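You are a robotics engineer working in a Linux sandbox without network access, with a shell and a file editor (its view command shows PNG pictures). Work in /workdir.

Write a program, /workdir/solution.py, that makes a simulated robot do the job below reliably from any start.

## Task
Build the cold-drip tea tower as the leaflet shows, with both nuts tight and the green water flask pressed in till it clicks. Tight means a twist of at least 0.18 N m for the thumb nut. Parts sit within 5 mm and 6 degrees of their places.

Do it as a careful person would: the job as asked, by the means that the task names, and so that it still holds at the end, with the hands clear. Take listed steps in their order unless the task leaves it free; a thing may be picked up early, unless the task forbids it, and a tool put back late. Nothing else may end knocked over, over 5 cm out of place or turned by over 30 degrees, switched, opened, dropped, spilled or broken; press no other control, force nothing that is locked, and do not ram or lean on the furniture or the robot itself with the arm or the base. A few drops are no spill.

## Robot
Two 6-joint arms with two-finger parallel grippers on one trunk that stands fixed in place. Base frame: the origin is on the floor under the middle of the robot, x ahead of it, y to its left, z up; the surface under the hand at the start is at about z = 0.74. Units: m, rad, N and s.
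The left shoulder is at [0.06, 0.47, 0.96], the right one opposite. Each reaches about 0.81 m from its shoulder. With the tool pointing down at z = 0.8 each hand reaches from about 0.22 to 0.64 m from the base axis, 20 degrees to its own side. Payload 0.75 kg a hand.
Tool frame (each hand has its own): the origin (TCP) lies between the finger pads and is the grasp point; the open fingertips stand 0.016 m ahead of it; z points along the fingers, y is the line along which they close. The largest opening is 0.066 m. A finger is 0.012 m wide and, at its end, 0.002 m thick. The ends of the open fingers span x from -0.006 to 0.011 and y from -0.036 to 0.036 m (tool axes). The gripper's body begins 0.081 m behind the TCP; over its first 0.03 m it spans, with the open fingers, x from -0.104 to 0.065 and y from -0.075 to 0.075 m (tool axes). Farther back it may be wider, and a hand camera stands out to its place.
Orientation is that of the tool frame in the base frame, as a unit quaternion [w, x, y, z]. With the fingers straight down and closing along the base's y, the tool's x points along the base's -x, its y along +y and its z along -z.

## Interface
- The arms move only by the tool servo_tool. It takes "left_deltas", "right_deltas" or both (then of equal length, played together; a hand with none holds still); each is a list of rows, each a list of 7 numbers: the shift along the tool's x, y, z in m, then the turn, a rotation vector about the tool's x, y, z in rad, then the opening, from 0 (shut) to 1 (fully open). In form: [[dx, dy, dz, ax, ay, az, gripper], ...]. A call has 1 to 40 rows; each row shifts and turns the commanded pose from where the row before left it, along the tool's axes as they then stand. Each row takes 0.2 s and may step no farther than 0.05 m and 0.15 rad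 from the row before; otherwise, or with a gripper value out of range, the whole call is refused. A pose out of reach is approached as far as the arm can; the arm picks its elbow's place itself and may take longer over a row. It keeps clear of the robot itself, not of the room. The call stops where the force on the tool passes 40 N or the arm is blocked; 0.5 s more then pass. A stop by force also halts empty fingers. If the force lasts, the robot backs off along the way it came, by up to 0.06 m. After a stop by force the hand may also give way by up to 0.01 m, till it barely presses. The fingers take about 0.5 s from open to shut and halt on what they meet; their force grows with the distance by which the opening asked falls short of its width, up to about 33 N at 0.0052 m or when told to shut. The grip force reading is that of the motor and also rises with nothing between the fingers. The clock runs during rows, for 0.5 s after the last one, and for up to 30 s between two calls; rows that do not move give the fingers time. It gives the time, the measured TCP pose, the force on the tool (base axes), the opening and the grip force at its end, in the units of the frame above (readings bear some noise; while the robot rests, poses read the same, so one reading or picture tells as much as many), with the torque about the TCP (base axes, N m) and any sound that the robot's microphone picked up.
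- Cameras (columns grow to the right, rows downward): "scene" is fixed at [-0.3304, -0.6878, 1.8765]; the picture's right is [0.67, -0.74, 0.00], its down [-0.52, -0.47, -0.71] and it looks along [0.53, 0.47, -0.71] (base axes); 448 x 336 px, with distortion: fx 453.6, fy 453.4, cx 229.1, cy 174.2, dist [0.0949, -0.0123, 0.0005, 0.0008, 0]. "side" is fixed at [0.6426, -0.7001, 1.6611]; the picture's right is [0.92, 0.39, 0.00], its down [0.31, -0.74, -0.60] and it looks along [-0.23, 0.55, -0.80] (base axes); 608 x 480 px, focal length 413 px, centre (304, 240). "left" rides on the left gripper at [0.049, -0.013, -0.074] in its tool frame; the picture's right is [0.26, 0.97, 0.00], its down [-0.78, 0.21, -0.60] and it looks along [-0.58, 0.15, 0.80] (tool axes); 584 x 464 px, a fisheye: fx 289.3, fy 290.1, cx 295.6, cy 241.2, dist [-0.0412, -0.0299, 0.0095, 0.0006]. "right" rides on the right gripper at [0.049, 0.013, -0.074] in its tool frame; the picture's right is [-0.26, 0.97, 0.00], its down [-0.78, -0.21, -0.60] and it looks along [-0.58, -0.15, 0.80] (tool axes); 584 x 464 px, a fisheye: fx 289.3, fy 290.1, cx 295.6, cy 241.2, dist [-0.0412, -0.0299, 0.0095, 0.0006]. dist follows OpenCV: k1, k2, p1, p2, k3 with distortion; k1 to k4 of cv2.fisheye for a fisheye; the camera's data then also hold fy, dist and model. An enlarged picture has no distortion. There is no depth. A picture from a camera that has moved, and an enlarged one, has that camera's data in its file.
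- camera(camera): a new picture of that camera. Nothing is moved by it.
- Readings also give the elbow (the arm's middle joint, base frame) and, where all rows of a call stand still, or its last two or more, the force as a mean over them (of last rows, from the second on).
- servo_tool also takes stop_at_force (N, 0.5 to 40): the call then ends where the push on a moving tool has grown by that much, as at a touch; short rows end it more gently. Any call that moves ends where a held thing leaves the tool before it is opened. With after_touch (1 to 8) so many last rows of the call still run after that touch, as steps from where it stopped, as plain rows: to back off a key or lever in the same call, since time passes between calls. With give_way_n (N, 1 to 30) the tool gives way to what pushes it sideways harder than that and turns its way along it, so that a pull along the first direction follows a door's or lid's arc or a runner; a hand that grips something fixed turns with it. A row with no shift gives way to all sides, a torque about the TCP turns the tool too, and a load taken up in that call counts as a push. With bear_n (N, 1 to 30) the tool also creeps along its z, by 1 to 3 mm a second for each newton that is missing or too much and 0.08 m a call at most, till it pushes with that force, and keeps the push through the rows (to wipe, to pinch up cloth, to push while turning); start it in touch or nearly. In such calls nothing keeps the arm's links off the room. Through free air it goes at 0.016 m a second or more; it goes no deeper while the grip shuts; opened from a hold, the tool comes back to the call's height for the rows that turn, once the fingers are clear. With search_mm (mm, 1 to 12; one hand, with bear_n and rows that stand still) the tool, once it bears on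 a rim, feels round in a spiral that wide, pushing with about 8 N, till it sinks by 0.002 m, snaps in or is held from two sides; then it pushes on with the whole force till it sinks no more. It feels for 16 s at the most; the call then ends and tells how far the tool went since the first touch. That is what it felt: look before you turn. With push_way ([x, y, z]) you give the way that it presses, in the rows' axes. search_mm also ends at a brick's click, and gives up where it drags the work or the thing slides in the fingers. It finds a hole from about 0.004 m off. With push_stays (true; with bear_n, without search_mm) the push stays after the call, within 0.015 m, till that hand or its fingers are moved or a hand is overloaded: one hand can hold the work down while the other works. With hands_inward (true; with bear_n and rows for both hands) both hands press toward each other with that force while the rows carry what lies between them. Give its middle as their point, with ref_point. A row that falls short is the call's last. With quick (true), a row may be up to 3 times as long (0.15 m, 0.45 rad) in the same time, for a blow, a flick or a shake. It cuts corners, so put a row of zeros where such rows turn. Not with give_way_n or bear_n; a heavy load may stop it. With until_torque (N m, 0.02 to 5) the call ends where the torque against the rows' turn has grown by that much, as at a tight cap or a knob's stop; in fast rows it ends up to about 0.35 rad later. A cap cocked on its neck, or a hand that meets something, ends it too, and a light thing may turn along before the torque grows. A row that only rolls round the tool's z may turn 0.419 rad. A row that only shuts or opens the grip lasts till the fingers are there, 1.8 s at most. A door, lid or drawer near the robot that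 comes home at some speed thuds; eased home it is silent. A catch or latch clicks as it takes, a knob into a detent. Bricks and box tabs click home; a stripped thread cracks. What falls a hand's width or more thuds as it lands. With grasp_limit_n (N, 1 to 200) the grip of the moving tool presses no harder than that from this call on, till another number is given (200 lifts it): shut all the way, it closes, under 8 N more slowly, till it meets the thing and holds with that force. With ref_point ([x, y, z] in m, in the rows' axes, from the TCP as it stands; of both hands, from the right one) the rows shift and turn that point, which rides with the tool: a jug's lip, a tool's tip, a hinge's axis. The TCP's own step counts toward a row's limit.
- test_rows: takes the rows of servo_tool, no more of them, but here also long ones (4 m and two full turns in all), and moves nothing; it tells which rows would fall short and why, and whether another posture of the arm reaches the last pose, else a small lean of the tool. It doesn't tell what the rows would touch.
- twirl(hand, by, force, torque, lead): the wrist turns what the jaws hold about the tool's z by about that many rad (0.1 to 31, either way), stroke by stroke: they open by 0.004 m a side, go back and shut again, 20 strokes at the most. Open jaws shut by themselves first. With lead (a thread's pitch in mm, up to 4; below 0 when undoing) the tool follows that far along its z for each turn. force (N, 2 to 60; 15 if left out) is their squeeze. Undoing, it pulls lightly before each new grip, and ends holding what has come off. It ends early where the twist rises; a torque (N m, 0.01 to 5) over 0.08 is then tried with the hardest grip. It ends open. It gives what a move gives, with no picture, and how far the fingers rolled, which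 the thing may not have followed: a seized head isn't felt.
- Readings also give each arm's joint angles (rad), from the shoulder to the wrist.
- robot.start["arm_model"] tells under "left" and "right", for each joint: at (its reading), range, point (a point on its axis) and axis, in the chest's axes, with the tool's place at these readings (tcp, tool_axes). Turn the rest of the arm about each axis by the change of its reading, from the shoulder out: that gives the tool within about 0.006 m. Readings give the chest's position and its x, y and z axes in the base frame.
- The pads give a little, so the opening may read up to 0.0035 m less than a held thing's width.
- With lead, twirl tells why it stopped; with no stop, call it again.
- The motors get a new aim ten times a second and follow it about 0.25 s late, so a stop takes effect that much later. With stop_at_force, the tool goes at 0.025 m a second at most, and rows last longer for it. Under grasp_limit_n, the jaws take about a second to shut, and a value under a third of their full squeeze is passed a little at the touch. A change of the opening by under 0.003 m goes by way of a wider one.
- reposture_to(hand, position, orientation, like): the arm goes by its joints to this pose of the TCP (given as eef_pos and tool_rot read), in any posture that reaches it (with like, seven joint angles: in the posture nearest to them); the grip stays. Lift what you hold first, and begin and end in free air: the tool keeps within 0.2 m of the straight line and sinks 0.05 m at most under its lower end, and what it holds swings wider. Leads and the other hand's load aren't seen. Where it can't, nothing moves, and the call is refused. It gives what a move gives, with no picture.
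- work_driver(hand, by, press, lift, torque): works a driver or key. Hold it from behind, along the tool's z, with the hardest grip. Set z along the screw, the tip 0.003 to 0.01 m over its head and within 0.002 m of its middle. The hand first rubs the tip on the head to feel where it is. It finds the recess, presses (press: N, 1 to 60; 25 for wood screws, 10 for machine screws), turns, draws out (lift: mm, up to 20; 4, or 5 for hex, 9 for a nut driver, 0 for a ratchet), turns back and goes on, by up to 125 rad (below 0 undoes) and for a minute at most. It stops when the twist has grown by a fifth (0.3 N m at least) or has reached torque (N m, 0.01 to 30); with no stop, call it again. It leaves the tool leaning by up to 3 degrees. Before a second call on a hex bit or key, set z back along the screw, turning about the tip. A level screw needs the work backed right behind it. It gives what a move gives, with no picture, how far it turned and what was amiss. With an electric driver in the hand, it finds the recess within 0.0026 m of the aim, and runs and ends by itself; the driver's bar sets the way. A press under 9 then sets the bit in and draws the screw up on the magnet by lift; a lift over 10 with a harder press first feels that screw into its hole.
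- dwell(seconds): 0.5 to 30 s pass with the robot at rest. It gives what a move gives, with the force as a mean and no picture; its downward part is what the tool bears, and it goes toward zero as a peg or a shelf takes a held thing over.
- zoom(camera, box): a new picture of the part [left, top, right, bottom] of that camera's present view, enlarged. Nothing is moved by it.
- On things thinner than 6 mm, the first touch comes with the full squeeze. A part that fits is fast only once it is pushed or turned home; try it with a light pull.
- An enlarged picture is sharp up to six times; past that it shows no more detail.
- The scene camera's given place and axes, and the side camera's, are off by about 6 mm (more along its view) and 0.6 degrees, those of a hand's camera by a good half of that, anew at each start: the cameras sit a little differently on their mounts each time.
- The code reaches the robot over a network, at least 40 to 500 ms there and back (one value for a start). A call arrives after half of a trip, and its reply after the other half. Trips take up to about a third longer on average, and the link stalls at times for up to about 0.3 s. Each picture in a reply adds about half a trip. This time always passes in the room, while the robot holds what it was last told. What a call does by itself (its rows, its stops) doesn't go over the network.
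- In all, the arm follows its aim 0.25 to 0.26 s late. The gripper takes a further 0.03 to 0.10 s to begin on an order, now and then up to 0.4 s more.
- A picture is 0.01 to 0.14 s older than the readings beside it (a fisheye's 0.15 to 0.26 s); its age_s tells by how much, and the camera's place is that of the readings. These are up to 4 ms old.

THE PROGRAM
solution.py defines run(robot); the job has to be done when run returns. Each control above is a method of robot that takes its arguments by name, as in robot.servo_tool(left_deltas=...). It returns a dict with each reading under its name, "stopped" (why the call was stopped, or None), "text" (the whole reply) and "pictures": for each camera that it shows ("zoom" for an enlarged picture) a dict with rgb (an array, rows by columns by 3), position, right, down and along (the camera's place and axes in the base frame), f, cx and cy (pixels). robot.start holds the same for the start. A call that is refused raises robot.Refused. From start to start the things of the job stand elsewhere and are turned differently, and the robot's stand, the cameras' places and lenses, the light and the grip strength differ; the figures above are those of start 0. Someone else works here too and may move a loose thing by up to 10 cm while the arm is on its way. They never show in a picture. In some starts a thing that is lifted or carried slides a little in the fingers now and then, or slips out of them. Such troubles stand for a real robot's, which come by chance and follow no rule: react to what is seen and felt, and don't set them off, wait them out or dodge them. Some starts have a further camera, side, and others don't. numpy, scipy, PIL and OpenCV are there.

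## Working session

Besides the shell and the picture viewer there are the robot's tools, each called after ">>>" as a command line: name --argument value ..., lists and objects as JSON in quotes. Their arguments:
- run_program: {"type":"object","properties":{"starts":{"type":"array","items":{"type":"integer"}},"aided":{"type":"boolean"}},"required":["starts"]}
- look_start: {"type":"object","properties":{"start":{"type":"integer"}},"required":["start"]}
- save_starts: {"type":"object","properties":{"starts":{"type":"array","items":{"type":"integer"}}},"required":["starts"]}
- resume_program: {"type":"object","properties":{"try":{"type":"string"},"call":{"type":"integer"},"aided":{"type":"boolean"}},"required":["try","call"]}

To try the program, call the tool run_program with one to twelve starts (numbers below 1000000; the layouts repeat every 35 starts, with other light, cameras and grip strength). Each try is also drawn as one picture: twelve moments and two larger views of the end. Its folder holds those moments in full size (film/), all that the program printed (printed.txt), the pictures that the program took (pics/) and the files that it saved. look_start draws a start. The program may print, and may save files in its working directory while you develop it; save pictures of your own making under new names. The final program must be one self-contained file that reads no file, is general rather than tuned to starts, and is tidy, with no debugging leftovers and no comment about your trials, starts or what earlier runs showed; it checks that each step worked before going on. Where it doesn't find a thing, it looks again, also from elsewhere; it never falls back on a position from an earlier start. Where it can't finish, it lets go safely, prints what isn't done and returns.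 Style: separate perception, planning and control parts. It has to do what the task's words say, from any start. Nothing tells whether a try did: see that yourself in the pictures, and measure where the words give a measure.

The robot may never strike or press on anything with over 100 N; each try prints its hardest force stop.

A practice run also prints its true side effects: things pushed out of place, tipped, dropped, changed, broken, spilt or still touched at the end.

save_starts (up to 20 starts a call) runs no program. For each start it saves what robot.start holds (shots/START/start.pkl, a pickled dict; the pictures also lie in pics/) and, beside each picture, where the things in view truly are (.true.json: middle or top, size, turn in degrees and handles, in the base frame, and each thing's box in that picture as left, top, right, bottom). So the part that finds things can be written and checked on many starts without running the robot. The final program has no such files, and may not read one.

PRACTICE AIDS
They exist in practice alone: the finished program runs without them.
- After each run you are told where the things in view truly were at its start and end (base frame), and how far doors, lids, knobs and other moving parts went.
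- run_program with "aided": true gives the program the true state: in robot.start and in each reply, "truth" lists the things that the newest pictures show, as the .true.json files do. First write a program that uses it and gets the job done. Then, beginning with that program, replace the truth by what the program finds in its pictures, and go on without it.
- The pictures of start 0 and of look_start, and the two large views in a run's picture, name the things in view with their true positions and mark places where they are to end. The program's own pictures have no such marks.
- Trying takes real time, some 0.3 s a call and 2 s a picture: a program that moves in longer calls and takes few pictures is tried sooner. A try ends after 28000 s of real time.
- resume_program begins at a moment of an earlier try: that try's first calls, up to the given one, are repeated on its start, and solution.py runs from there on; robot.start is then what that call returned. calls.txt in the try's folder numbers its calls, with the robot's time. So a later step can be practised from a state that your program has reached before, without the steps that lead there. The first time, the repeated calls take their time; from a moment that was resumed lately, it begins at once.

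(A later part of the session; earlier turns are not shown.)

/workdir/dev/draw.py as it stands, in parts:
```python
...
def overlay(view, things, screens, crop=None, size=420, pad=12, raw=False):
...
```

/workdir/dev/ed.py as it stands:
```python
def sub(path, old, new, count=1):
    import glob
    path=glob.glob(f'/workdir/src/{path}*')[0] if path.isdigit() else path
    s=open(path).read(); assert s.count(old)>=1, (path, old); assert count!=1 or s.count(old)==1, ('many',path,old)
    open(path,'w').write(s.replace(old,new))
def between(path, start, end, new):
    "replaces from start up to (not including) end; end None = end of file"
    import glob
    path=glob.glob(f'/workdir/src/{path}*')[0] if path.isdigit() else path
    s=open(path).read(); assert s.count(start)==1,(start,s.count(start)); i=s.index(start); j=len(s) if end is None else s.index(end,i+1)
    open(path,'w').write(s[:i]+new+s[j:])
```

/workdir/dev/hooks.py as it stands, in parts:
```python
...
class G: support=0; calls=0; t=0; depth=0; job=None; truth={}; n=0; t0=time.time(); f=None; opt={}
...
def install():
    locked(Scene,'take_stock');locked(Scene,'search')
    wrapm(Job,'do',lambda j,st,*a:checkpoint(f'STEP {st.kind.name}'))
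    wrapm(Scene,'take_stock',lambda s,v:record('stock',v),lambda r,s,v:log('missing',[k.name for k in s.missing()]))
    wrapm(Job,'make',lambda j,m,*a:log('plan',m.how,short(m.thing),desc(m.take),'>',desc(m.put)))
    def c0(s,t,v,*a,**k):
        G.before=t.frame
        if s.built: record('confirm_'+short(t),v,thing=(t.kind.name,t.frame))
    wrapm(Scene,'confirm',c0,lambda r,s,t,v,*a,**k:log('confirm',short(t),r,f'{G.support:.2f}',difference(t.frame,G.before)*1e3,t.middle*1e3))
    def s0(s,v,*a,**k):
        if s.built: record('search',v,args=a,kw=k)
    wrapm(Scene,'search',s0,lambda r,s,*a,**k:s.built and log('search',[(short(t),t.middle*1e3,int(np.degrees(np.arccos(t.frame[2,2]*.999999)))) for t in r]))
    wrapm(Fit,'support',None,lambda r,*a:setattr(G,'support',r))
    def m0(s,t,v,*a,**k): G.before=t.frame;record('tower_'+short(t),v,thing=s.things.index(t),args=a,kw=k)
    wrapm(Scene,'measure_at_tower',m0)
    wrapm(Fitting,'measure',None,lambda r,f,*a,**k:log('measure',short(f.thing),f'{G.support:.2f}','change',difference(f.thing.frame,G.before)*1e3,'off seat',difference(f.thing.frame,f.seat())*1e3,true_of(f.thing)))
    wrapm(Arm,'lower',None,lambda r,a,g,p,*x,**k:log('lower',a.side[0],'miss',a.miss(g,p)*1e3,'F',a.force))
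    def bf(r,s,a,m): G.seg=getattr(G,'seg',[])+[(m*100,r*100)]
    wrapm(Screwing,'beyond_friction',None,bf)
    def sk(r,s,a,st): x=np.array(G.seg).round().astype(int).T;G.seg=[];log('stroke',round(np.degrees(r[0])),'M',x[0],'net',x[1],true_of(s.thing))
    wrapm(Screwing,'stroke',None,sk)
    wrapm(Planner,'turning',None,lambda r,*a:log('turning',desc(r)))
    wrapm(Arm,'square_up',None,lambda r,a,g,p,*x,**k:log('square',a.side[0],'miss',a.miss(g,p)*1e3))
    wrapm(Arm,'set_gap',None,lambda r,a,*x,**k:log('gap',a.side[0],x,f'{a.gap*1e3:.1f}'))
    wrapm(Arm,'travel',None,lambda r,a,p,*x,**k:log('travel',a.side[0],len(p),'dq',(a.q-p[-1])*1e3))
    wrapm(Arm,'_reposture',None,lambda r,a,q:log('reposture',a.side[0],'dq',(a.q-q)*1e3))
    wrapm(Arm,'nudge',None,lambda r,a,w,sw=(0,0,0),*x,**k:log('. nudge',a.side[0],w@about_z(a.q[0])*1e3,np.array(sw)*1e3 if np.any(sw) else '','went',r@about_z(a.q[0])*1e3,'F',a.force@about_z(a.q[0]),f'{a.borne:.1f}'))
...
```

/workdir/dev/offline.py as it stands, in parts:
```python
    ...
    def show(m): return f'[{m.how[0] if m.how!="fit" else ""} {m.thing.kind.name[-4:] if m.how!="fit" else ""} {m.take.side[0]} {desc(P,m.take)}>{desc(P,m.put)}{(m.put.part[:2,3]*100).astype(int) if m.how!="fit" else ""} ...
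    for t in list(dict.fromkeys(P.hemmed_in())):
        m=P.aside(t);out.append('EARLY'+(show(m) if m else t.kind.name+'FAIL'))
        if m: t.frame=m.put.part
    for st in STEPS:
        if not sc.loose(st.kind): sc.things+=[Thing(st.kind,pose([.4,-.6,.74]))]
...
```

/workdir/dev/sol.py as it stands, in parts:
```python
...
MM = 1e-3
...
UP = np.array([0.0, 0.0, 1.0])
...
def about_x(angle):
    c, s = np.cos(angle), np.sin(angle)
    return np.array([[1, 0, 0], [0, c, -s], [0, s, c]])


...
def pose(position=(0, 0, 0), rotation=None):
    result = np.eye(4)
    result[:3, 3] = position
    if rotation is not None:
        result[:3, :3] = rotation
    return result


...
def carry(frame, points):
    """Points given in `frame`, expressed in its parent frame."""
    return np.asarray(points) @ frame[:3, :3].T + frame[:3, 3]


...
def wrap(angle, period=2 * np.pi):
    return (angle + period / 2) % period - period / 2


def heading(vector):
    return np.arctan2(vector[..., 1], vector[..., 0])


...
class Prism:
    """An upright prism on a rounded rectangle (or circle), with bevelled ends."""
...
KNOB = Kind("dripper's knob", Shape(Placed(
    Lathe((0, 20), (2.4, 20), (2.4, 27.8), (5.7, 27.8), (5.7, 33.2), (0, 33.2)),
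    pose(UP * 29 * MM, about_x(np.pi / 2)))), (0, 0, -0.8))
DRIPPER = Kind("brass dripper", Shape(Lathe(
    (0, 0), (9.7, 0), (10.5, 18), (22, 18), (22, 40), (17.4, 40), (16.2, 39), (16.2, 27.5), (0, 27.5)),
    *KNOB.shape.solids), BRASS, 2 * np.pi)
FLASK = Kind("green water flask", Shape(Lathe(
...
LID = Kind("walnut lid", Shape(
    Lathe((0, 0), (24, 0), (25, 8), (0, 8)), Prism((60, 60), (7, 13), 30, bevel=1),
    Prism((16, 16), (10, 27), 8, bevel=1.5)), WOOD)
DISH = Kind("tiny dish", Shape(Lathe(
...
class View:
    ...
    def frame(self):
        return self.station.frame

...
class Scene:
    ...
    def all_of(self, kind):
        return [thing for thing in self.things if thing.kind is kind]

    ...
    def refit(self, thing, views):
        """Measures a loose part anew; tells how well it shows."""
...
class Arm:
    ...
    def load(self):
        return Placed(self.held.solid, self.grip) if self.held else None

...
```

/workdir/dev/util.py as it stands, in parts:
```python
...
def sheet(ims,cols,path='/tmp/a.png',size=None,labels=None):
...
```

```bash
cd /workdir; cat > dev/jumps.py <<'E'
"jumps.py pattern: loose things that moved while they were not the subject"
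import pickle,glob,sys,numpy as np
for run in sorted(glob.glob('runs/'+sys.argv[1])):
    last={};prev=''
    for p in sorted(glob.glob(run+'/m/*')):
        d=pickle.load(open(p,'rb'));T=d.get('truth');T=T['things'] if isinstance(T,dict) and 'things' in T else T
        tag=p.split('/')[-1][:-4];cur={}
        for x in T or []: cur.setdefault(x['name'],[]).append((np.array(x['centre']),x.get('tilt'),x.get('yaw')))
        for n,l in cur.items():
            s=n[:5] if 'shelf' in n else n.split()[-1]
            for c,t,y in l:
                if n in last and len(last[n])>=len(l):
                    o=min(last[n],key=lambda o:np.linalg.norm(o[0]-c))
                    if np.linalg.norm(o[0]-c)>.004 and not(s in tag and 'tower' in tag) and not (s in prev and s in tag): print(run[5:],prev,tag,n,o,'->',c,t,y)
            if len(l)>=len(last.get(n,[])): last[n]=l
        prev=tag
E
./p dev/jumps.py '0[012]*' | sed 's/array//g; s/  */ /g' | cut -c1-170
```

```text
017_start12 0473_tower_ball 0480_confirm_spreader rolled tea ball (([ 0.48 , -0.051, 0.975]), 2, 170.0) -> [ 0.48 -0.051 0.922] 0 170.0
023_start12 1020_tower_nut 1296_confirm_dripper thumb nut (([0.48 , 0.018, 1.03 ]), 0, 38.0) -> [0.48 0.018 1.023] 0 9.0
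023_start12 1296_confirm_dripper 1320_search brass dripper (([ 0.383, -0.429, 0.76 ]), 0, 11.0) -> [ 0.386 -0.42 0.76 ] 0 4.0
023_start12 1436_tower_flask 1444_tower_flask round-holed shelf (([ 0.477, -0.05 , 1.004]), 1, 90.0) -> [ 0.483 -0.05 1.004] 1 90.0
023_start12 1436_tower_flask 1444_tower_flask leaf chamber (([ 0.479, -0.05 , 0.915]), 1, 1.0) -> [ 0.483 -0.05 0.915] 1 1.0
023_start12 1436_tower_flask 1444_tower_flask drip spreader (([ 0.478, -0.049, 0.965]), 1, 74.0) -> [ 0.483 -0.049 0.965] 1 74.0
023_start12 1436_tower_flask 1444_tower_flask brass dripper (([ 0.47 , -0.051, 1.013]), 5, -96.0) -> [ 0.478 -0.05 1.012] 1 -95.0
023_start12 1436_tower_flask 1444_tower_flask thumb nut (([0.477, 0.017, 1.023]), 1, 9.0) -> [0.484 0.018 1.023] 1 9.0
023_start12 1436_tower_flask 1444_tower_flask thumb nut (([ 0.477, -0.118, 1.023]), 1, -81.0) -> [ 0.484 -0.118 1.023] 1 -81.0
023_start12 1444_tower_flask 1446_confirm_lid round-holed shelf (([ 0.483, -0.05 , 1.004]), 1, 90.0) -> [ 0.479 -0.05 1.004] 0 90.0
023_start12 1444_tower_flask 1446_confirm_lid brass dripper (([ 0.478, -0.05 , 1.012]), 1, -95.0) -> [ 0.538 -0.401 0.765] 32 -32.0
023_start12 1444_tower_flask 1446_confirm_lid walnut lid (([ 0.519, -0.446, 0.753]), 0, 31.0) -> [ 0.521 -0.453 0.753] 0 27.0
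023_start12 1444_tower_flask 1446_confirm_lid thumb nut (([0.484, 0.018, 1.023]), 1, 9.0) -> [0.48 0.018 1.023] 0 9.0
023_start12 1444_tower_flask 1446_confirm_lid thumb nut (([ 0.484, -0.118, 1.023]), 1, -81.0) -> [ 0.48 -0.118 1.023] 0 -81.0
023_start12 1444_tower_flask 1446_confirm_lid green water flask (([ 0.485, -0.051, 1.063]), 1, -154.0) -> [ 0.543 -0.37 0.806] 32 -96.0
024_start1 0509_tower_ball 0518_tower_ball tall sieve (([0.532, 0.05 , 0.933]), 0, 142.0) -> [0.532 0.049 0.984] 2 146.0
024_start1 0518_tower_ball 0520_confirm_spreader tall sieve (([0.532, 0.049, 0.984]), 2, 146.0) -> [ 0.366 -0.145 0.786] 3 91.0
024_start1 0518_tower_ball 0520_confirm_spreader rolled tea ball (([0.533, 0.05 , 0.972]), 2, -52.0) -> [ 0.367 -0.145 0.774] 3 -106.0
024_start1 0526_confirm_spreader 0542_tower_spreader tall sieve (([ 0.368, -0.147, 0.786]), 0, 90.0) -> [ 0.509 -0.071 0.764] 84 -100.0
024_start1 0526_confirm_spreader 0542_tower_spreader rolled tea ball (([ 0.368, -0.146, 0.774]), 0, -108.0) -> [ 0.498 -0.07 0.758] 80 -62.0
024_start1 0804_confirm_spreader 0817_tower_spreader leaf chamber (([0.531, 0.051, 0.914]), 0, 83.0) -> [0.546 0.051 0.953] 18 167.0
024_start1 0817_tower_spreader 0826_tower_spreader leaf chamber (([0.546, 0.051, 0.953]), 18, 167.0) -> [0.526 0.049 0.936] 0 168.0
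024_start1 0826_tower_spreader 0844_tower_spreader square-holed shelf (([0.53 , 0.05 , 0.886]), 0, 90.0) -> [0.526 0.05 0.886] 1 90.0
024_start1 0826_tower_spreader 0844_tower_spreader leaf chamber (([0.526, 0.049, 0.936]), 0, 168.0) -> [0.526 0.05 0.916] 1 168.0
024_start14 1135_tower_squar 1166_tower_squar tower post (([ 0.576, -0.017, 0.885]), 0, -92.0) -> [ 0.58 -0.018 0.885] 2 -92.0
024_start14 1166_tower_squar 1175_tower_squar tower post (([ 0.58 , -0.018, 0.885]), 2, -92.0) -> [ 0.576 -0.017 0.885] 0 -92.0
024_start17 0293_tower_squar 0322_tower_squar tower post (([0.53 , 0.068, 0.885]), 0, -90.0) -> [0.533 0.071 0.885] 2 -90.0
024_start17 0516_tower_ball 0527_tower_ball tall sieve (([0.529, 0. , 0.933]), 0, -47.0) -> [0.53 0.001 0.989] 2 -48.0
024_start17 0527_tower_ball 0530_tower_ball tall sieve (([0.53 , 0.001, 0.989]), 2, -48.0) -> [0.498 0.032 1.005] 78 -165.0
024_start3 0453_tower_squar 0466_tower_squar tower post (([ 0.534, -0.166, 0.885]), 2, -90.0) -> [ 0.53 -0.168 0.885] 0 -90.0
024_start3 1428_tower_nut 1430_confirm_dripper walnut lid (([ 0.374, -0.461, 0.753]), 0, 127.0) -> [ 0.366 -0.454 0.753] 0 127.0
024_start3 1428_tower_nut 1430_confirm_dripper green water flask (([ 0.509, -0.488, 0.784]), 0, -9.0) -> [ 0.398 -0.51 0.77 ] 90 -93.0
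024_start5 0147_confirm_post 0167_tower_post tall sieve (([ 0.332, -0.074, 0.769]), 0, 114.0) -> [ 0.305 -0.031 0.769] 0 142.0
024_start5 0380_confirm_squar 0403_search square-holed shelf (([ 0.598, -0.267, 0.746]), 0, -15.0) -> [ 0.686 -0.125 0.746] 0 -27.0
024_start9 0284_tower_squar 0313_tower_squar tower post (([ 0.48 , -0.018, 0.885]), 0, 179.0) -> [ 0.483 -0.015 0.885] 2 180.0
024_start9 0284_tower_squar 0313_tower_squar tower post (([0.48 , 0.118, 0.885]), 0, -90.0) -> [0.483 0.121 0.885] 2 -90.0
024_start9 0313_tower_squar 0321_tower_squar tower post (([ 0.483, -0.015, 0.885]), 2, 180.0) -> [ 0.48 -0.018 0.885] 0 -180.0
024_start9 0313_tower_squar 0321_tower_squar tower post (([0.483, 0.121, 0.885]), 2, -90.0) -> [0.48 0.118 0.885] 0 -90.0
```

```bash
cd /workdir; grep -H -B3 -A1 -E "confirm .* False" runs/0*/log.txt | grep -E "False|search" | sed 's/  */ /g' | cut -c1-150 | head -20; echo; grep -H "confirm" runs/0*/log.txt | sed 's/  */ /g; s/\[ /[/g' | awk '{x=$(NF-8); s=$0; match(s,/\[[^]]*\]/); split(substr(s,RSTART+1,RLENGTH-2),a," "); if (a[1]^2+a[2]^2>20) print}' | cut -c1-150; ./lg 024_start5 120 167 | cut -c1-150 | grep -v lower
```

```text
runs/018_start12/log.txt: 585 692 confirm nut False [0.42, 94.0] [0. 0. 0. 0. 0. 0.] [306. 24.1 753. ]
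runs/023_start12/log.txt:1446 1795 confirm lid False [0.41, 167.0] [0. 0. 0. 0. 0. 0.] [ 525. -436.6 753.4]
runs/024_start0/log.txt: 598 800 confirm round False 0.35 [0. 0. 0. 0. 0. 0.] [ 696.8 -329.4 745.8]
runs/024_start14/log.txt: 341 383 confirm post False 0.42 [0. 0. 0. 0. 0. 0.] [527.5 226.8 751. ]
runs/024_start14/log.txt: 379 462 confirm post False 0.36 [0. 0. 0. 0. 0. 0.] [301.2 25. 751. ]
runs/024_start14/log.txt:1397 1626 confirm round False 0.30 [0. 0. 0. 0. 0. 0.] [291.2 49.1 746. ]
runs/024_start3/log.txt:1473 1912 confirm flask False 0.05 [0. 0. 0. 0. 0. 0.] [ 509.4 -499.9 784.2]
runs/024_start5/log.txt: 77 155 confirm post False 0.24 [0. 0. 0. 0. 0. 0.] [386.6 41.7 751. ]
runs/024_start5/log.txt: 427 674 confirm squar False 0.17 [0. 0. 0. 0. 0. 0.] [ 657.3 -155.8 745.9]
runs/024_start5/log.txt: 458 732 confirm squar False 0.27 [0. 0. 0. 0. 0. 0.] [ 638. -204.8 746.1]
runs/024_start5/log.txt: 611 966 confirm sieve False 0.21 [0. 0. 0. 0. 0. 0.] [331.1 -71.6 769. ]
runs/024_start6/log.txt: 78 158 confirm post False 0.29 [0. 0. 0. 0. 0. 0.] [345.7 -25.5 751. ]
runs/024_start6/log.txt: 300 467 confirm carafe False 0.19 [0. 0. 0. 0. 0. 0.] [296.9 -28.7 782.5]

runs/010_start12/log.txt: 50 80 confirm squar True [0.8, 1300.0] [0.4 -0.1 -0.1 -0.1 0.7 9.7] [443.4 -211.6 745.9]
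runs/010_start12/log.txt: 50 80 confirm post True [0.78, 1204.0] [0.1 -0.2 -0.3 0. 0.8 -0.2] [440.1 97.3 750.6]
runs/010_start12/log.txt: 50 80 confirm post True [0.75, 959.0] [0.4 0.3 -0.2 -0. -0. 1.3] [440.4 159.5 750.8]
runs/010_start12/log.txt: 50 80 confirm lid True [0.69, 367.0] [0.4 -0.5 -0. -0.1 0. 33.7] [524.4 -437. 753.5]
runs/010_start12/log.txt: 50 80 confirm ball True [0.95, 120.0] [0.2 -0.1 -0. -0. 0. -0.9] [608.2 -109.6 753.5]
runs/010_start12/log.txt: 50 80 confirm dish True [0.47, 447.0] [0.9 0. 0. 0.1 0.1 0.1] [311.9 -120. 746. ]
runs/010_start12/log.txt: 50 80 confirm funnel True [0.65, 634.0] [-0.1 -0.4 -0.1 0. -0.1 6.5] [517.9 367.1 749.9]
runs/010_start12/log.txt: 50 80 confirm sieve True [0.62, 964.0] [0.1 -0.1 -0.1 -0.6 -0.2 -71.8] [345.6 373.5 768.9]
runs/010_start12/log.txt: 50 80 confirm plinth True [0.64, 1737.0] [-0. -0.1 -0.2 -0.9 1. -13.5] [480.5 -42.1 754.8]
runs/010_start12/log.txt: 50 80 confirm carafe True [0.8, 516.0] [0.7 -0.9 -0.1 -0.4 -0.3 -183. ] [571.2 239.2 782.4]
runs/010_start12/log.txt: 50 80 confirm chamber True [0.63, 418.0] [-1.1 -0.8 -0. -0.3 0.3 401.5] [311.4 239.2 777.5]
runs/010_start12/log.txt: 50 80 confirm nut True [0.56, 312.0] [1.4 0. -0. -0. -0. 15.1] [306.4 24. 753. ]
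runs/010_start12/log.txt: 50 80 confirm nut True [0.61, 241.0] [0.7 -1.1 -0. -0. -0. 6.6] [380.7 31.9 753. ]
runs/010_start12/log.txt: 50 80 confirm round True [0.74, 1023.0] [1.4 -0.1 -0.1 -0.4 0.8 2. ] [669.4 -309.1 745.9]
runs/010_start12/log.txt: 50 80 confirm dripper True [0.49, 727.0] [0.3 -0.2 0. -0. 0. -97. ] [387.8 -417.2 760. ]
runs/010_start12/log.txt: 50 80 confirm flask True [0.62, 667.0] [1.4 -0.1 -0. -0. -0. -398.1] [666.4 -417.1 784. ]
runs/010_start12/log.txt: 50 80 confirm spreader True [0.59, 465.0] [-0.5 0. 0. 0. 0.1 0.6] [289.5 -240. 748.5]
runs/010_start12/log.txt: 52 114 confirm post True [0.87, 317.0] [-0.3 0.1 0. 0.2 0.2 -0. ] [439.9 97.4 750.6]
runs/012_start12/log.txt: 52 85 confirm post True [0.87, 314.0] [-0.3 0.1 0.1 0.1 0.3 -0.9] [439.8 97.3 750.6]
runs/012_start12/log.txt: 101 131 confirm post True [0.92, 248.0] [-0.5 0.3 0.1 0.2 0.4 -0.9] [439.7 159.8 750.7]
runs/012_start12/log.txt: 158 188 confirm carafe True [0.94, 158.0] [0.3 -0.2 -0. 0. 0. -122.1] [572. 239.5 782.5]
runs/012_start12/log.txt: 208 246 confirm funnel True [0.79, 224.0] [-0.1 0.7 -0. -0.1 -0.1 88.4] [518.5 368.5 749.9]
runs/012_start12/log.txt: 249 297 confirm squar True [0.79, 273.0] [1.8 0.4 -0. -0.1 0.3 1.7] [445.2 -211.2 745.9]
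runs/015_start12/log.txt: 250 297 confirm squar True [0.79, 270.0] [1.5 0.5 -0. -0.1 0.3 1.2] [445. -211.1 745.9]
runs/015_start12/log.txt: 318 370 confirm chamber True [0.87, 160.0] [-0.2 0.3 -0. -0.2 0.2 -185.9] [310.1 239.3 777.4]
runs/016_start12/log.txt: 343 419 confirm chamber True [0.86, 171.0] [-0.6 0. -0. -0.1 0.2 -0. ] [310.4 239.6 777.4]
runs/017_start12/log.txt: 343 417 confirm chamber True [0.87, 170.0] [-0.5 0.1 -0. -0.1 0.2 -0. ] [310.4 239.7 777.4]
runs/017_start12/log.txt: 395 473 confirm sieve True [0.78, 253.0] [0.2 0.4 -0. -0.1 0.1 -0. ] [344.9 374.2 768.9]
runs/017_start12/log.txt: 448 530 confirm ball True [0.98, 39.0] [-0.5 -0.7 0. 0. -0. -0. ] [608.6 -110.4 753.4]
runs/017_start12/log.txt: 480 575 confirm spreader True [0.88, 178.0] [0.8 0.3 0. -0. -0. 0. ] [290.4 -239.7 748.5]
runs/017_start12/log.txt: 529 631 confirm round True [0.87, 234.0] [0.2 0.6 -0. -0. 0.6 0.9] [669.6 -308.4 745.8]
runs/018_start12/log.txt: 585 692 confirm nut False [0.42, 94.0] [0. 0. 0. 0. 0. 0.] [306. 24.1 753. ]
runs/019_start12/log.txt: 602 754 confirm nut True [0.88, 96.0] [0.3 1. -0. -0. -0. -0. ] [353. -28.5 753. ]
runs/020_start12/log.txt: 602 756 confirm nut True [0.86, 94.0] [0.6 1.1 -0. -0. -0.1 -0. ] [353.3 -28.4 753. ]
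runs/023_start12/log.txt: 982 1225 confirm nut True [0.87, 95.0] [0.3 0.5 -0. 0. 0. -0. ] [380.6 32.2 752.9]
runs/023_start12/log.txt:1296 1619 confirm dripper True [0.68, 243.0] [0.7 1.3 -0. -0. -0.1 32. ] [388.9 -416.3 760. ]
runs/023_start12/log.txt:1322 1662 confirm dripper True [0.68, 198.0] [0.9 -0.5 0. 0.1 0.1 -70.4] [392.2 -408.2 760. ]
runs/023_start12/log.txt:1377 1727 confirm flask True [0.95, 212.0] [-0.5 1.2 -0.1 0.1 0.1 0. ] [666.2 -416.5 784. ]
runs/023_start12/log.txt:1446 1795 confirm lid False [0.41, 167.0] [0. 0. 0. 0. 0. 0.] [525. -436.6 753.4]
runs/024_start3/log.txt: 76 147 confirm post True 0.53 [-5.1 -0.7 1.7 -2.8 41.3 -49.9] [292.9 47.7 751.6]
 120 249  nudge r [-1.9 -0.3 0] went [-0 0.4 1] F [2.4 0.2 -4] -3.7
 121 250  nudge r [-1.8 -0.7 0] went [-2 -0.3 -0.9] F [3.5 -0.6 -4] -3.5
 125 251 measure post 0.76 change [0 -0.2 -0.4 0.7 -0.2 2.7] off seat [-0.3 -0.2 25.3 -7.9 11 3.5] true [481 -167 909] y-90.0 t1
 126 256  nudge r [0 0 -3] went [0.2 0 -0.9] F [-2.2 0.5 1.4] 1.1
 127 258  nudge r [0 0 -3] went [-0.3 0.1 -2.9] F [-2.7 0.1 3.1] 2.7
 128 258  nudge r [0 0 -3] went [-0.3 0 -2.7] F [-2.7 -1.7 2.3] 2.0
 129 259  nudge r [0 0 -3] went [0 0.3 -3.1] F [-2.3 -1 1.3] 1.0
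 130 260  nudge r [0 0 -1.7] went [-0.1 -0 -1.8] F [-2.4 -1.1 2.1] 1.8
 131 261  nudge r [0.9 -0.6 -5.9] went [0.2 -0.2 -6] F [-2.9 0.3 2.2] 1.7
 132 262  nudge r [0 0 -3] went [0.2 -0.4 -2.9] F [-3.2 0.4 1.8] 1.2
 133 263  nudge r [0 0 -3] went [-0.1 0.2 -2.8] F [-3.4 -0.2 2] 1.4
 134 264  nudge r [0 0 -3] went [0.4 -0.2 -1.2] F [-5.2 1.3 6.1] 5.0
 138 265 measure post 0.85 change [-0 0.8 -0.1 0.3 4.2 4.3] off seat [0 0.7 0.9 -8.8 6 -0.5] true [481 -166 885] y-90.0 t1
 139 268  nudge r [0 0 2.1] went [-0 0.4 0.7] F [4.3 -0.8 -2.8] -2.0
 140 269 gap r (0.041999999999999996,) 42.0
 141 271  nudge r [-23.3 43.5 -8.3] went [-20.9 43.7 -6.7] F [1.8 0.2 -3.1] -2.7
 145 272 measure post 0.78 change [0 0.3 0.6 2.2 -1.4 7.8] off seat [0 0.3 0.6 2.2 -1.4 7.8] true [480 -168 885] y-90.0 t0
 145 272 CHECKPOINT STEP post real 370 cpu 57 20:36
 145 272 plan fit post l c0.8 t-10 at [411 115 759] q[-0.7 0.9 1.3 -0.2 1.2 -0.9] > l c0.7 t80 at [479 -22 862] q[-0.6 1 1.3 1.3 -1 -0.9]
 146 278 travel l 2 dq [-0.4 12.2 -9.3 2.1 -1.2 -5.3]
 147 278 confirm post True 0.85 [-0.3 1.3 0 -0.1 0.1 -3.7] [432 119.3 750.6]
 148 280  nudge l [-2.4 -0.3 -21.3] went [-3.9 -1.3 -15.3] F [0.6 0.1 0.8] 1.0
 149 281  nudge l [1.5 1 -6] went [0.9 1.3 -5.9] F [-6.5 0.3 -0.1] -2.4
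 150 282  nudge l [0.6 -0.3 -12] went [-0.3 0.1 -11.9] F [-4.8 -0.5 1] -0.8
 151 283  nudge l [0.9 -0.4 -12] went [1.8 -0.5 -11.7] F [-4.5 0.4 1.2] -0.6
 152 284  nudge l [-0.8 0.1 -2.5] went [0.6 0.1 -1.5] F [2.3 -0.6 0.7] 1.6
 153 285  nudge l [-1.4 0 0] went [-0.9 -0 -0.2] F [1.9 -0.1 -0.8] -0.0
 154 287 gap l (0, 200) 21.1
 155 288  nudge l [0 0 3] went [0.7 -0 3.7] F [-4.9 -0.3 -1.9] -3.8
 156 289  nudge l [0 0 47.4] went [-0.6 0.6 35.4] F [-0.8 0.2 -3.6] -3.9
 157 290  nudge l [0 0 12] went [0.9 0.2 12.3] F [-0.8 0.3 -2.9] -3.1
 159 294 reposture l dq [-4.1 59.3 13.2 8 16.7 -9.4]
 160 298 travel l 2 dq [0.8 -8.5 14 5.4 3.1 -0.3]
 162 303 reposture r dq [2.9 44.2 12.4 -8.4 -2.6 9.9]
 163 305 travel r 2 dq [0.8 4.7 -11.4 3.1 1.9 -2.7]
 167 306 measure post 0.75 change [1.6 1.5 -0.3 1.3 3.1 61.7] off seat [-2.2 3.6 45.3 6.5 12.4 53.2] true [478 -30 929] y180.0 t1
```

```bash
cd /workdir; for s in 0 3 5; do ./lg 024_start$s | grep -E "(measure|confirm|plan.*) dripper" | cut -c1-170; done; cat > /tmp/f.py <<'E'
from hooks import *
import glob
ims=[];lab=[]
for s in (0,3,5,9):
    ps=sorted(glob.glob(f'runs/024_start{s}/m/*dripper*'))
    for p,ks in ((ps[0],[0]),(ps[1],[0,1]),(ps[-1],[0,1])):
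        d,job,views=load(p)
        th=job.scene.all_of(DRIPPER)[0]
        for k in ks: ims.append(draw.overlay(views[k],[th],job.scene.things,carry(th.frame,th.solid.skin),300,12,True));lab.append(f'{s} {p.split("/")[-1][:8]}')
util.sheet(ims,5,labels=lab)
E
./p /tmp/f.py
```

```text
1301 1789 plan fit dripper r c0.3 t-40 at [511 -363 776] q[0 1 1.2 0.6 1.5 0.8] > r c0.9 t-40 at [470 -51 1028] q[1 0.5 1.1 -0.6 1.2 -2]
1303 1797 confirm dripper True 0.83 [-0.1 -0.9 0 0.1 0.1 36.2] [505.7 -357.6 760]
1317 1825 measure dripper 0.80 change [1.4 -0.3 0.7 3.7 -54 -2.1] off seat [2 -0.3 32.4 -24.2 -23.1 -3.3] true [474 -49 1045] y-90.0 t2
1323 1832 measure dripper 0.79 change [0 0.3 0.3 -2.3 7.2 -1.4] off seat [0.1 0.1 19.9 -5.2 9 -6.8] true [473 -49 1032] y-90.0 t3
1339 1848 measure dripper 0.75 change [0.4 0.5 0.1 2.6 -4.1 4.6] off seat [1 -0.3 1.2 15.9 -18.6 8.5] true [474 -50 1013] y-90.0 t2
1347 1860 measure dripper 0.70 change [1.3 1.3 -0.3 44.8 -52.6 19.3] off seat [1.9 1.3 -0.4 44.8 -52.6 19.3] true [473 -50 1012] y-90.0 t0
1428 1845 plan fit dripper r c0.5 t40 at [372 -572 780] q[-0.7 0.5 2.2 1 0.9 -2.5] > r c0.6 t40 at [534 -114 1032] q[0.6 0.4 1.3 0.2 0.8 -0.2]
1430 1853 confirm dripper True 0.80 [-0.3 -1.5 0.1 0.2 -0.1 27.5] [372.9 -569.9 760]
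1443 1872 measure dripper 0.77 change [0.2 -0 1 3.7 3.2 78.4] off seat [-1 2.2 37.9 -12.4 18.7 71.7] true [524 -97 1049] y-93.0 t1
1449 1879 measure dripper 0.79 change [0 -0.2 -0.7 6 3.7 2.4] off seat [-0.2 -0.6 22 7.2 -0.4 -2.8] true [524 -100 1033] y-98.0 t0
1463 1892 measure dripper 0.86 change [-0.7 -0.9 0 -28.2 30.4 -29.8] off seat [-0.1 -0.3 0.5 -0.3 5.2 -25.9] true [525 -100 1012] y-97.0 t0
1471 1902 measure dripper 0.84 change [-0.5 -0.2 0.3 -0.7 -1.8 -62.9] off seat [-0.1 -0.7 0.2 -0.7 -1.8 -62.9] true [524 -100 1012] y-97.0 t0
1400 2101 plan fit dripper r c0.6 t50 at [380 -375 779] q[0.6 0.4 2.6 0.8 -0.8 -0] > r c0.6 t50 at [475 -98 1031] q[1 0.3 1.4 -0.9 0.9 1.4]
1404 2110 confirm dripper True 0.82 [0.8 0.1 0 -0 0 -18.3] [385.6 -375.8 759.9]
1420 2141 measure dripper 0.79 change [0.5 -0.4 0.7 -8 -10.2 -56.6] off seat [-2.5 -0.2 39.9 -9.5 5.3 -66.9] true [471 -101 1052] y-88.0 t1
1426 2149 measure dripper 0.79 change [-0.2 0.3 -0.5 3 2.2 -2.2] off seat [0.4 -0 22.1 4.2 4.6 6.5] true [474 -101 1034] y-84.0 t1
1440 2165 measure dripper 0.84 change [-1.1 -0 -0.1 -1.1 3 -1.3] off seat [-0.2 0.1 1 28.8 -31.4 10.4] true [474 -101 1013] y-84.0 t2
1448 2175 measure dripper 0.82 change [-0.6 -0.3 0.2 -2.3 -0.1 9.2] off seat [-0.6 -0.8 0.2 -2.3 -0.1 9.2] true [474 -101 1012] y-84.0 t0
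```

View /tmp/a.png

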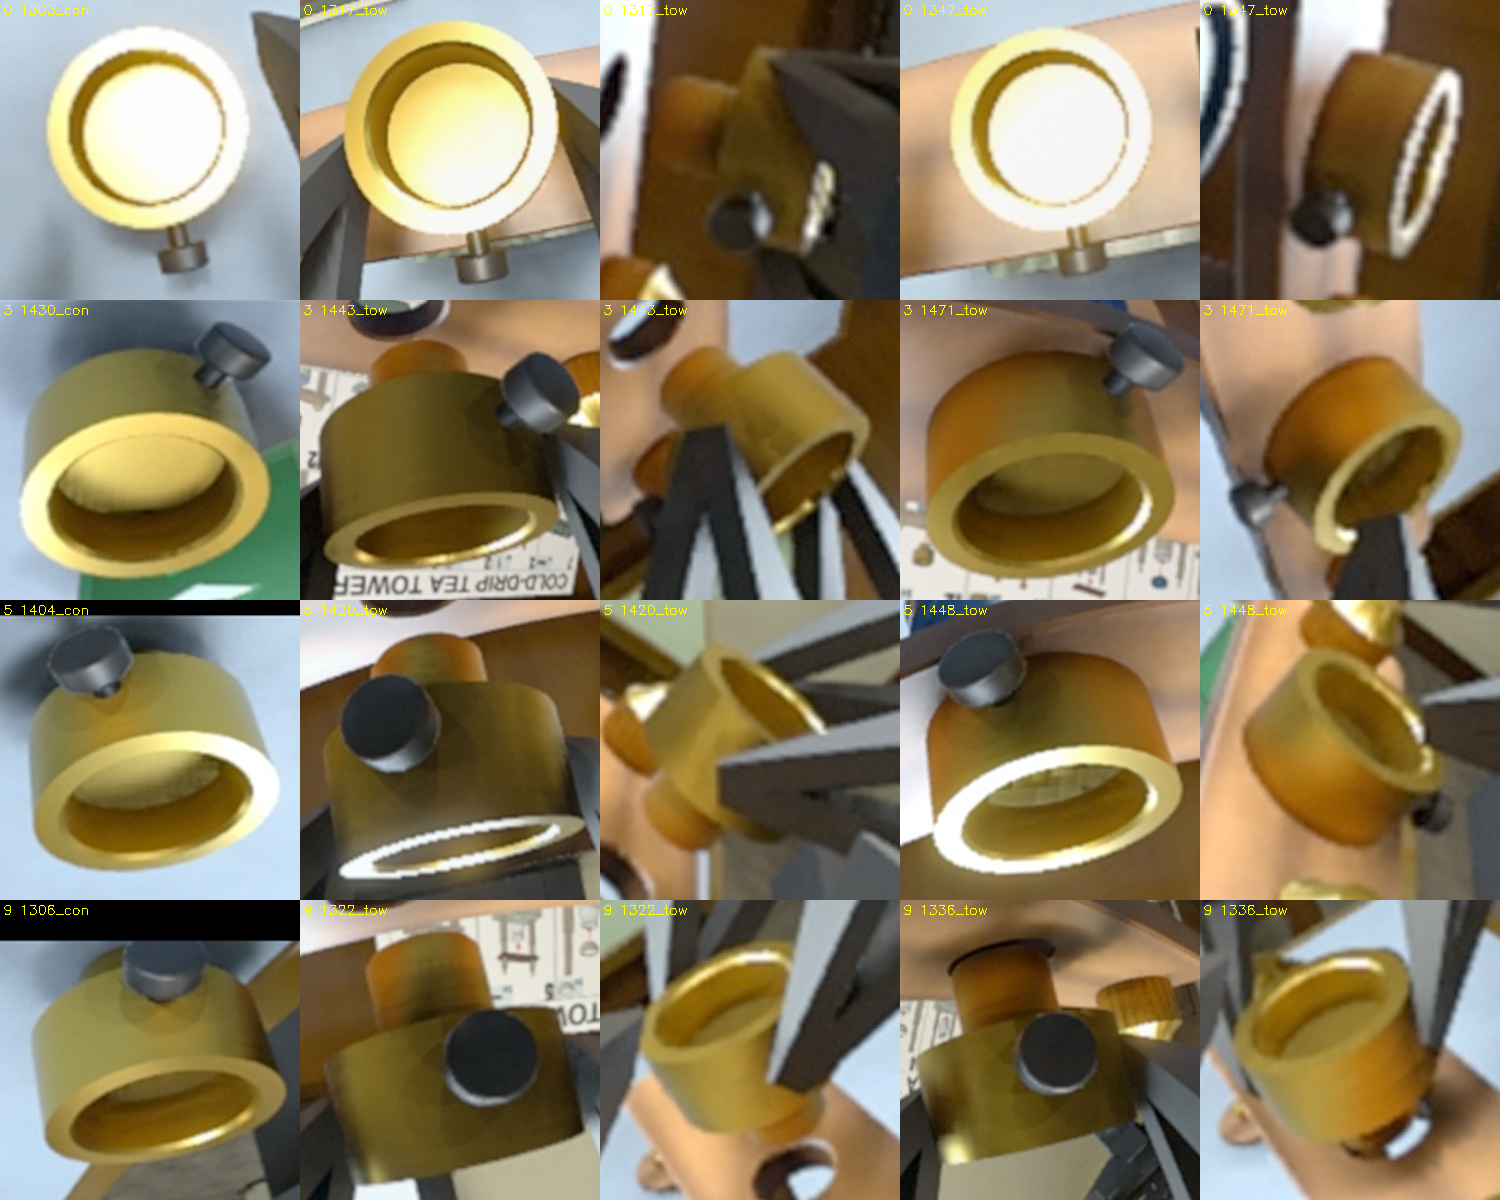

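```bash
cd /workdir; cat dev/dims.py; cat dev/draw.py; sed -i 's/300,12,True/300,12,False/; s/^        th=job.scene.all_of(DRIPPER)\[0\]/        th=job.scene.all_of(DRIPPER)[0];y=[x for x in (d["truth"]["things"] if isinstance(d["truth"],dict) else d["truth"]) if "dripper" in x["name"]][0]["yaw"];th.frame=spun(th.frame,np.radians(y)-heading(th.frame[:3,0]));Fit([th],views,job.scene.things,{th:spread_of(.003,.003,.04,.001),**play_of(views)}).solve(.002)/' /tmp/f.py; ./p /tmp/f.py
```

```text
"dims.py name : refines a part's dimensions on the recorded close-ups"
from hooks import *
import glob,re
M={
'dripper':(DRIPPER,"Shape(Lathe((0,0),({10},0),({10.5},{a}),(22,{a}),(22,40),({17.4},40),({b},{38.5}),({b},{c}),(0,{c})),Placed(Lathe((0,20),({d},20),({d},{e}),({f},{e}),({f},34),(0,34)),pose(UP*{29}*MM,about_x(np.pi/2))))",dict(a=18,b=16,c=28,d=2.3,e=28,f=5.8)),
'chamber':(CHAMBER,"Shape(Lathe((0,0),({17},0),({17},{a}),(27,{a}),(27,75),({b},75),({b},{20}),(0,18)))",dict(a=14.5,b=23.3)),
'spreader':(SPREADER,"Shape(Lathe((0,0),({16.5},0),({17.5},{a}),({26},{a}),({26},17),({23},17),({20},{9}),(0,8)))",dict(a=6)),
'sieve':(SIEVE,"Shape(Lathe((0,0),({20.5},0),({a},{2}),({a},{b}),(27,{b}),(27,{57}),({26},58),({c},58),({c},{48}),(20.5,44),(20.5,4),(0,4)))",dict(a=22,b=48,c=19)),
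'nut':(NUT,"Shape(Lathe((4.2,0),({13.7},0),({13.7},{16}),({6.9},{24}),(0,26),(0,16),(4.2,16)))",{}),
'flask':(FLASK,"Shape(Lathe((0,0),({15.5},0),({15.5},{15}),(30,{30}),(30,88),({a},88),({a},{31}),(3,15),(0,15)))",dict(a=26.5)),
'funnel':(FUNNEL,"Shape(Lathe((4,0),({18},0),({20},{a}),({27},{a}),(27,20),({25.5},20),({4},{5})))",dict(a=8)),
'carafe':(CARAFE,"Shape(Lathe((0,0),({28.5},0),(30.5,{2}),(30.5,{52}),({a},{66}),({a},85),({b},85),({b},66),(27,52),(27,5),(0,5)))",dict(a=25,b=21.5)),
'lid':(LID,"Shape(Lathe((0,0),({24},0),({25},8),(0,8)),Prism((60,60),({7},{13}),30,bevel={1}),Prism(({a},{a}),(10,27),{a}/2,bevel={1.5}))",dict(a=16)),
'post':(POST,"Shape(square({16},(0,26),bevel=0.7),square(22,({24},{134}),bevel={0.5}),square({16},(130,{252}),bevel={0.5}),Lathe((0,248),({a},248),({a},{276}),(0,277)))",dict(a=3.9)),
}
def go(name,pattern='*'):
    kind,text,named=M[name];vals=dict(named);n=[0]
    def rep(m):
        if m.group(1) in named: return m.group(0)
        n[0]+=1;vals[f'p{n[0]}']=float(m.group(1));return '{p%d}'%n[0]
    text=re.sub(r'\{([\w.]+)\}',rep,text);build=lambda v:eval(text.format(**v))
    kind.shape=build(vals);recs=[]
    paths=sorted(glob.glob(f'/workdir/runs/{pattern}/m/*_{name}.pkl'))[::-1]
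    for path in paths:
        try: d,job,views=load(path)
        except Exception: continue
        sc=job.scene
        if 'tower' in path:
            if not d.get('args'): d['args']=[sc.things[d['thing']].frame]
            th=sc.things[d['thing']];r=sc.measure_at_tower(th,views,*d['args'])
        else:
            th=min(sc.all_of(kind),key=lambda t:length(t.frame[:3,3]-d['thing'][1][:3,3]),default=None)
            if th is None: continue
            r=sc.refit(th,views)
        if r>SHOWS+.1: recs.append((th,views,sc))
        if len(recs)>=8: break
    def score(v):
        s=build(v);tot=[]
        for th,views,sc in recs:
            th.solid=s
            for o in outlines_of([th],views,sc.things):
                _,rates,miss,spread,clear=o.match(.8*MM);tot.append(clear*np.exp(-.5*(miss/spread*1.5)**2)*min(1,length(rates).mean()/3500)-.1)
        return np.concatenate(tot).sum()
    first=best=score(vals)
    for step in (1,.5,.25):
        for k in vals:
            for sgn in (1,-1):
                for _ in range(3):
                    t=dict(vals);t[k]+=sgn*step;s=score(t) if t[k]>=0 else 0
                    if s>best+1: best,vals=s,t
                    else: break
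        s=build(vals)
        for th,views,sc in recs: th.solid=s;Fit([th],views,sc.things,{th:IN_HAND,**{v.station:CAMERA_PLAY/3 for v in views}}).solve(.8*MM)
        best=score(vals)
    print(name,len(recs),round(first),round(best),text.format(**{k:f'{v:g}' for k,v in vals.items()}),flush=True)
if __name__=='__main__':
    for n in sys.argv[1:]: go(n)
import numpy as np, cv2
import sol as S
from sol import *
def overlay(view, things, screens, crop=None, size=420, pad=12, raw=False):
    outs=outlines_of(things,[view],screens)
    pts=[(view.project(carry(o.thing.frame,o.points)),o.support()) for o in outs]
    H,W=view.rgb.shape[:2]
    if crop is None: c=np.array([W/2,H/2]);r=W/2
    else:
        P=view.project(crop);lo=np.clip(P.min(0),0,[W,H]);hi=np.clip(P.max(0),0,[W,H]);c=(lo+hi)/2;r=(hi-lo).max()/2+pad
    k=size/(2*r);M=np.array([[k,0,size/2-k*c[0]],[0,k,size/2-k*c[1]]])
    im=cv2.warpAffine(view.rgb,M,(size,size),flags=cv2.INTER_CUBIC)
    im=(255*(im/255.)**.7).astype(np.uint8)
    if not raw:
      for P,s in pts:
        for p,v in zip(P@M[:,:2].T+M[:,2],s):
            cv2.circle(im,(int(p[0]*8),int(p[1]*8)),7,(0,255,0) if v>.5 else (255,0,0),-1,cv2.LINE_AA,3)
    return im
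```

View /tmp/a.png

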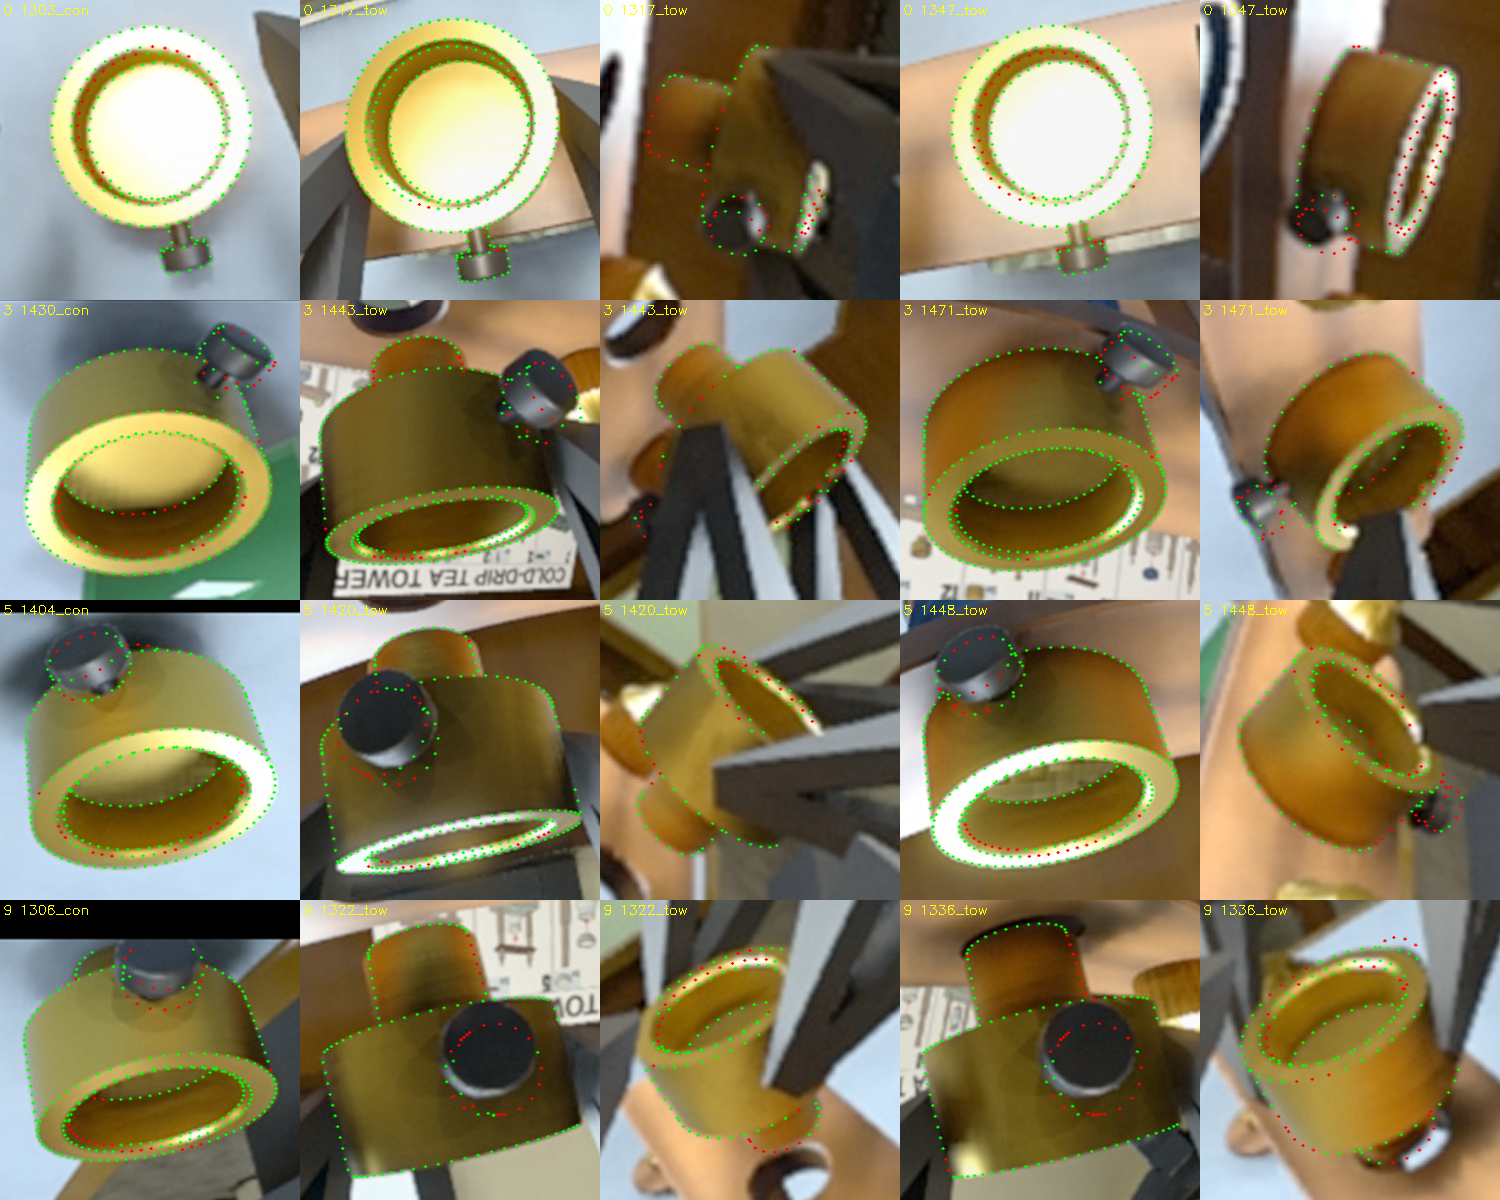

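```bash
cd /workdir; cat > /tmp/e.py <<'E'
from ed import *
sub('20','pose(UP * 29 * MM','pose(UP * 26.5 * MM')
sub('dev/dims.py',"({f},34),(0,34)),pose(UP*{29}*MM,about_x(np.pi/2))))\",dict(a=18,b=16,c=28,d=2.3,e=28,f=5.8)","({f},{g}),(0,{g})),pose(UP*{26.5}*MM,about_x(np.pi/2))))\",dict(a=18,b=16.2,c=27.5,d=2.3,e=28,f=5.7,g=33.2)")
sub('dev/dims.py','len(recs)>=8','len(recs)>=14')
E
./p /tmp/e.py; (timeout 550 ./p dev/dims.py dripper &  sleep 2; timeout 550 ./p dev/dims.py lid; wait)
```

```text
lid 10 332 370 Shape(Lathe((0,0),(22.5,0),(25,8),(0,8)),Prism((60,60),(7,13),30,bevel=1),Prism((17,17),(10,27),17/2,bevel=1))
dripper 14 676 749 Shape(Lathe((0,0),(10,0),(11.5,18),(22,18),(22,40),(17.4,40),(16.2,39),(16.2,27),(0,27)),Placed(Lathe((0,20),(2.3,20),(2.3,28),(5.7,28),(5.7,33.2),(0,33.2)),pose(UP*26.25*MM,about_x(np.pi/2))))
```

```bash
cd /workdir; cat > /tmp/e.py <<'E'
from ed import *
sub('20','pose(UP * 26.5 * MM','pose(UP * 26.3 * MM')
sub('20','(2.4, 20), (2.4, 27.8), (5.7, 27.8)','(2.3, 20), (2.3, 28), (5.7, 28)')
sub('20','''(0, 0), (9.7, 0), (10.5, 18), (22, 18), (22, 40), (17.4, 40), (16.2, 39), (16.2, 27.5), (0, 27.5)),
    *KNOB''','''(0, 0), (9.7, 0), (11, 2), (11, 18), (22, 18), (22, 40), (17.4, 40), (16.2, 39), (16.2, 27.3),
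    (0, 27.3)), *KNOB''')
sub('20','(0, 0), (24, 0), (25, 8)','(0, 0), (23, 0), (25, 8)')
sub('20','Prism((16, 16), (10, 27), 8, bevel=1.5)','Prism((16.6, 16.6), (10, 27), 8.3, bevel=1.2)')
E
./p /tmp/e.py; cat > dev/knob.py <<'E'
from hooks import *
import glob,show
for p in sorted(glob.glob(f'runs/{sys.argv[1]}/m/*dripper*')):
    try: d,job,views,th,r,sh=show.refit(p)
    except Exception as e: continue
    y=[x for x in (d["truth"]["things"] if isinstance(d["truth"],dict) else d["truth"]) if "dripper" in x["name"]][0]["yaw"]
    print(p[5:].replace('/m/',' ')[:-12],f'{G.support:.2f}',round(np.degrees(wrap(heading(th.frame[:3,0])-np.radians(y))),1),end=' | ')
E
./p dev/knob.py '02[34]*'
```

```text
023_start12 1296_confirm 0.00 0.7 | 023_start12 1322_confirm 0.00 0.8 | 023_start12 1337_tower 0.00 1.1 | 023_start12 1343_tower 0.00 0.8 | 023_start12 1349_tower 0.00 0.8 | 023_start12 1367_tower 0.00 0.7 | 023_start12 1375_tower 0.00 0.6 | 024_start0 1303_confirm 0.00 -0.1 | 024_start0 1317_tower 0.00 -0.9 | 024_start0 1323_tower 0.00 -0.3 | 024_start0 1339_tower 0.00 0.1 | 024_start0 1347_tower 0.00 0.1 | 024_start3 1430_confirm 0.00 -1.0 | 024_start3 1443_tower 0.00 -0.1 | 024_start3 1449_tower 0.00 -0.2 | 024_start3 1463_tower 0.00 -1.5 | 024_start3 1471_tower 0.00 -1.5 | 024_start5 1404_confirm 0.00 0.9 | 024_start5 1420_tower 0.00 -0.3 | 024_start5 1426_tower 0.00 -1.1 | 024_start5 1440_tower 0.00 -0.8 | 024_start5 1448_tower 0.00 -1.2 | 024_start9 1306_confirm 0.00 0.4 | 024_start9 1322_tower 0.00 0.3 | 024_start9 1329_tower 0.00 0.6 | 024_start9 1336_tower 0.00 0.5 | 
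```

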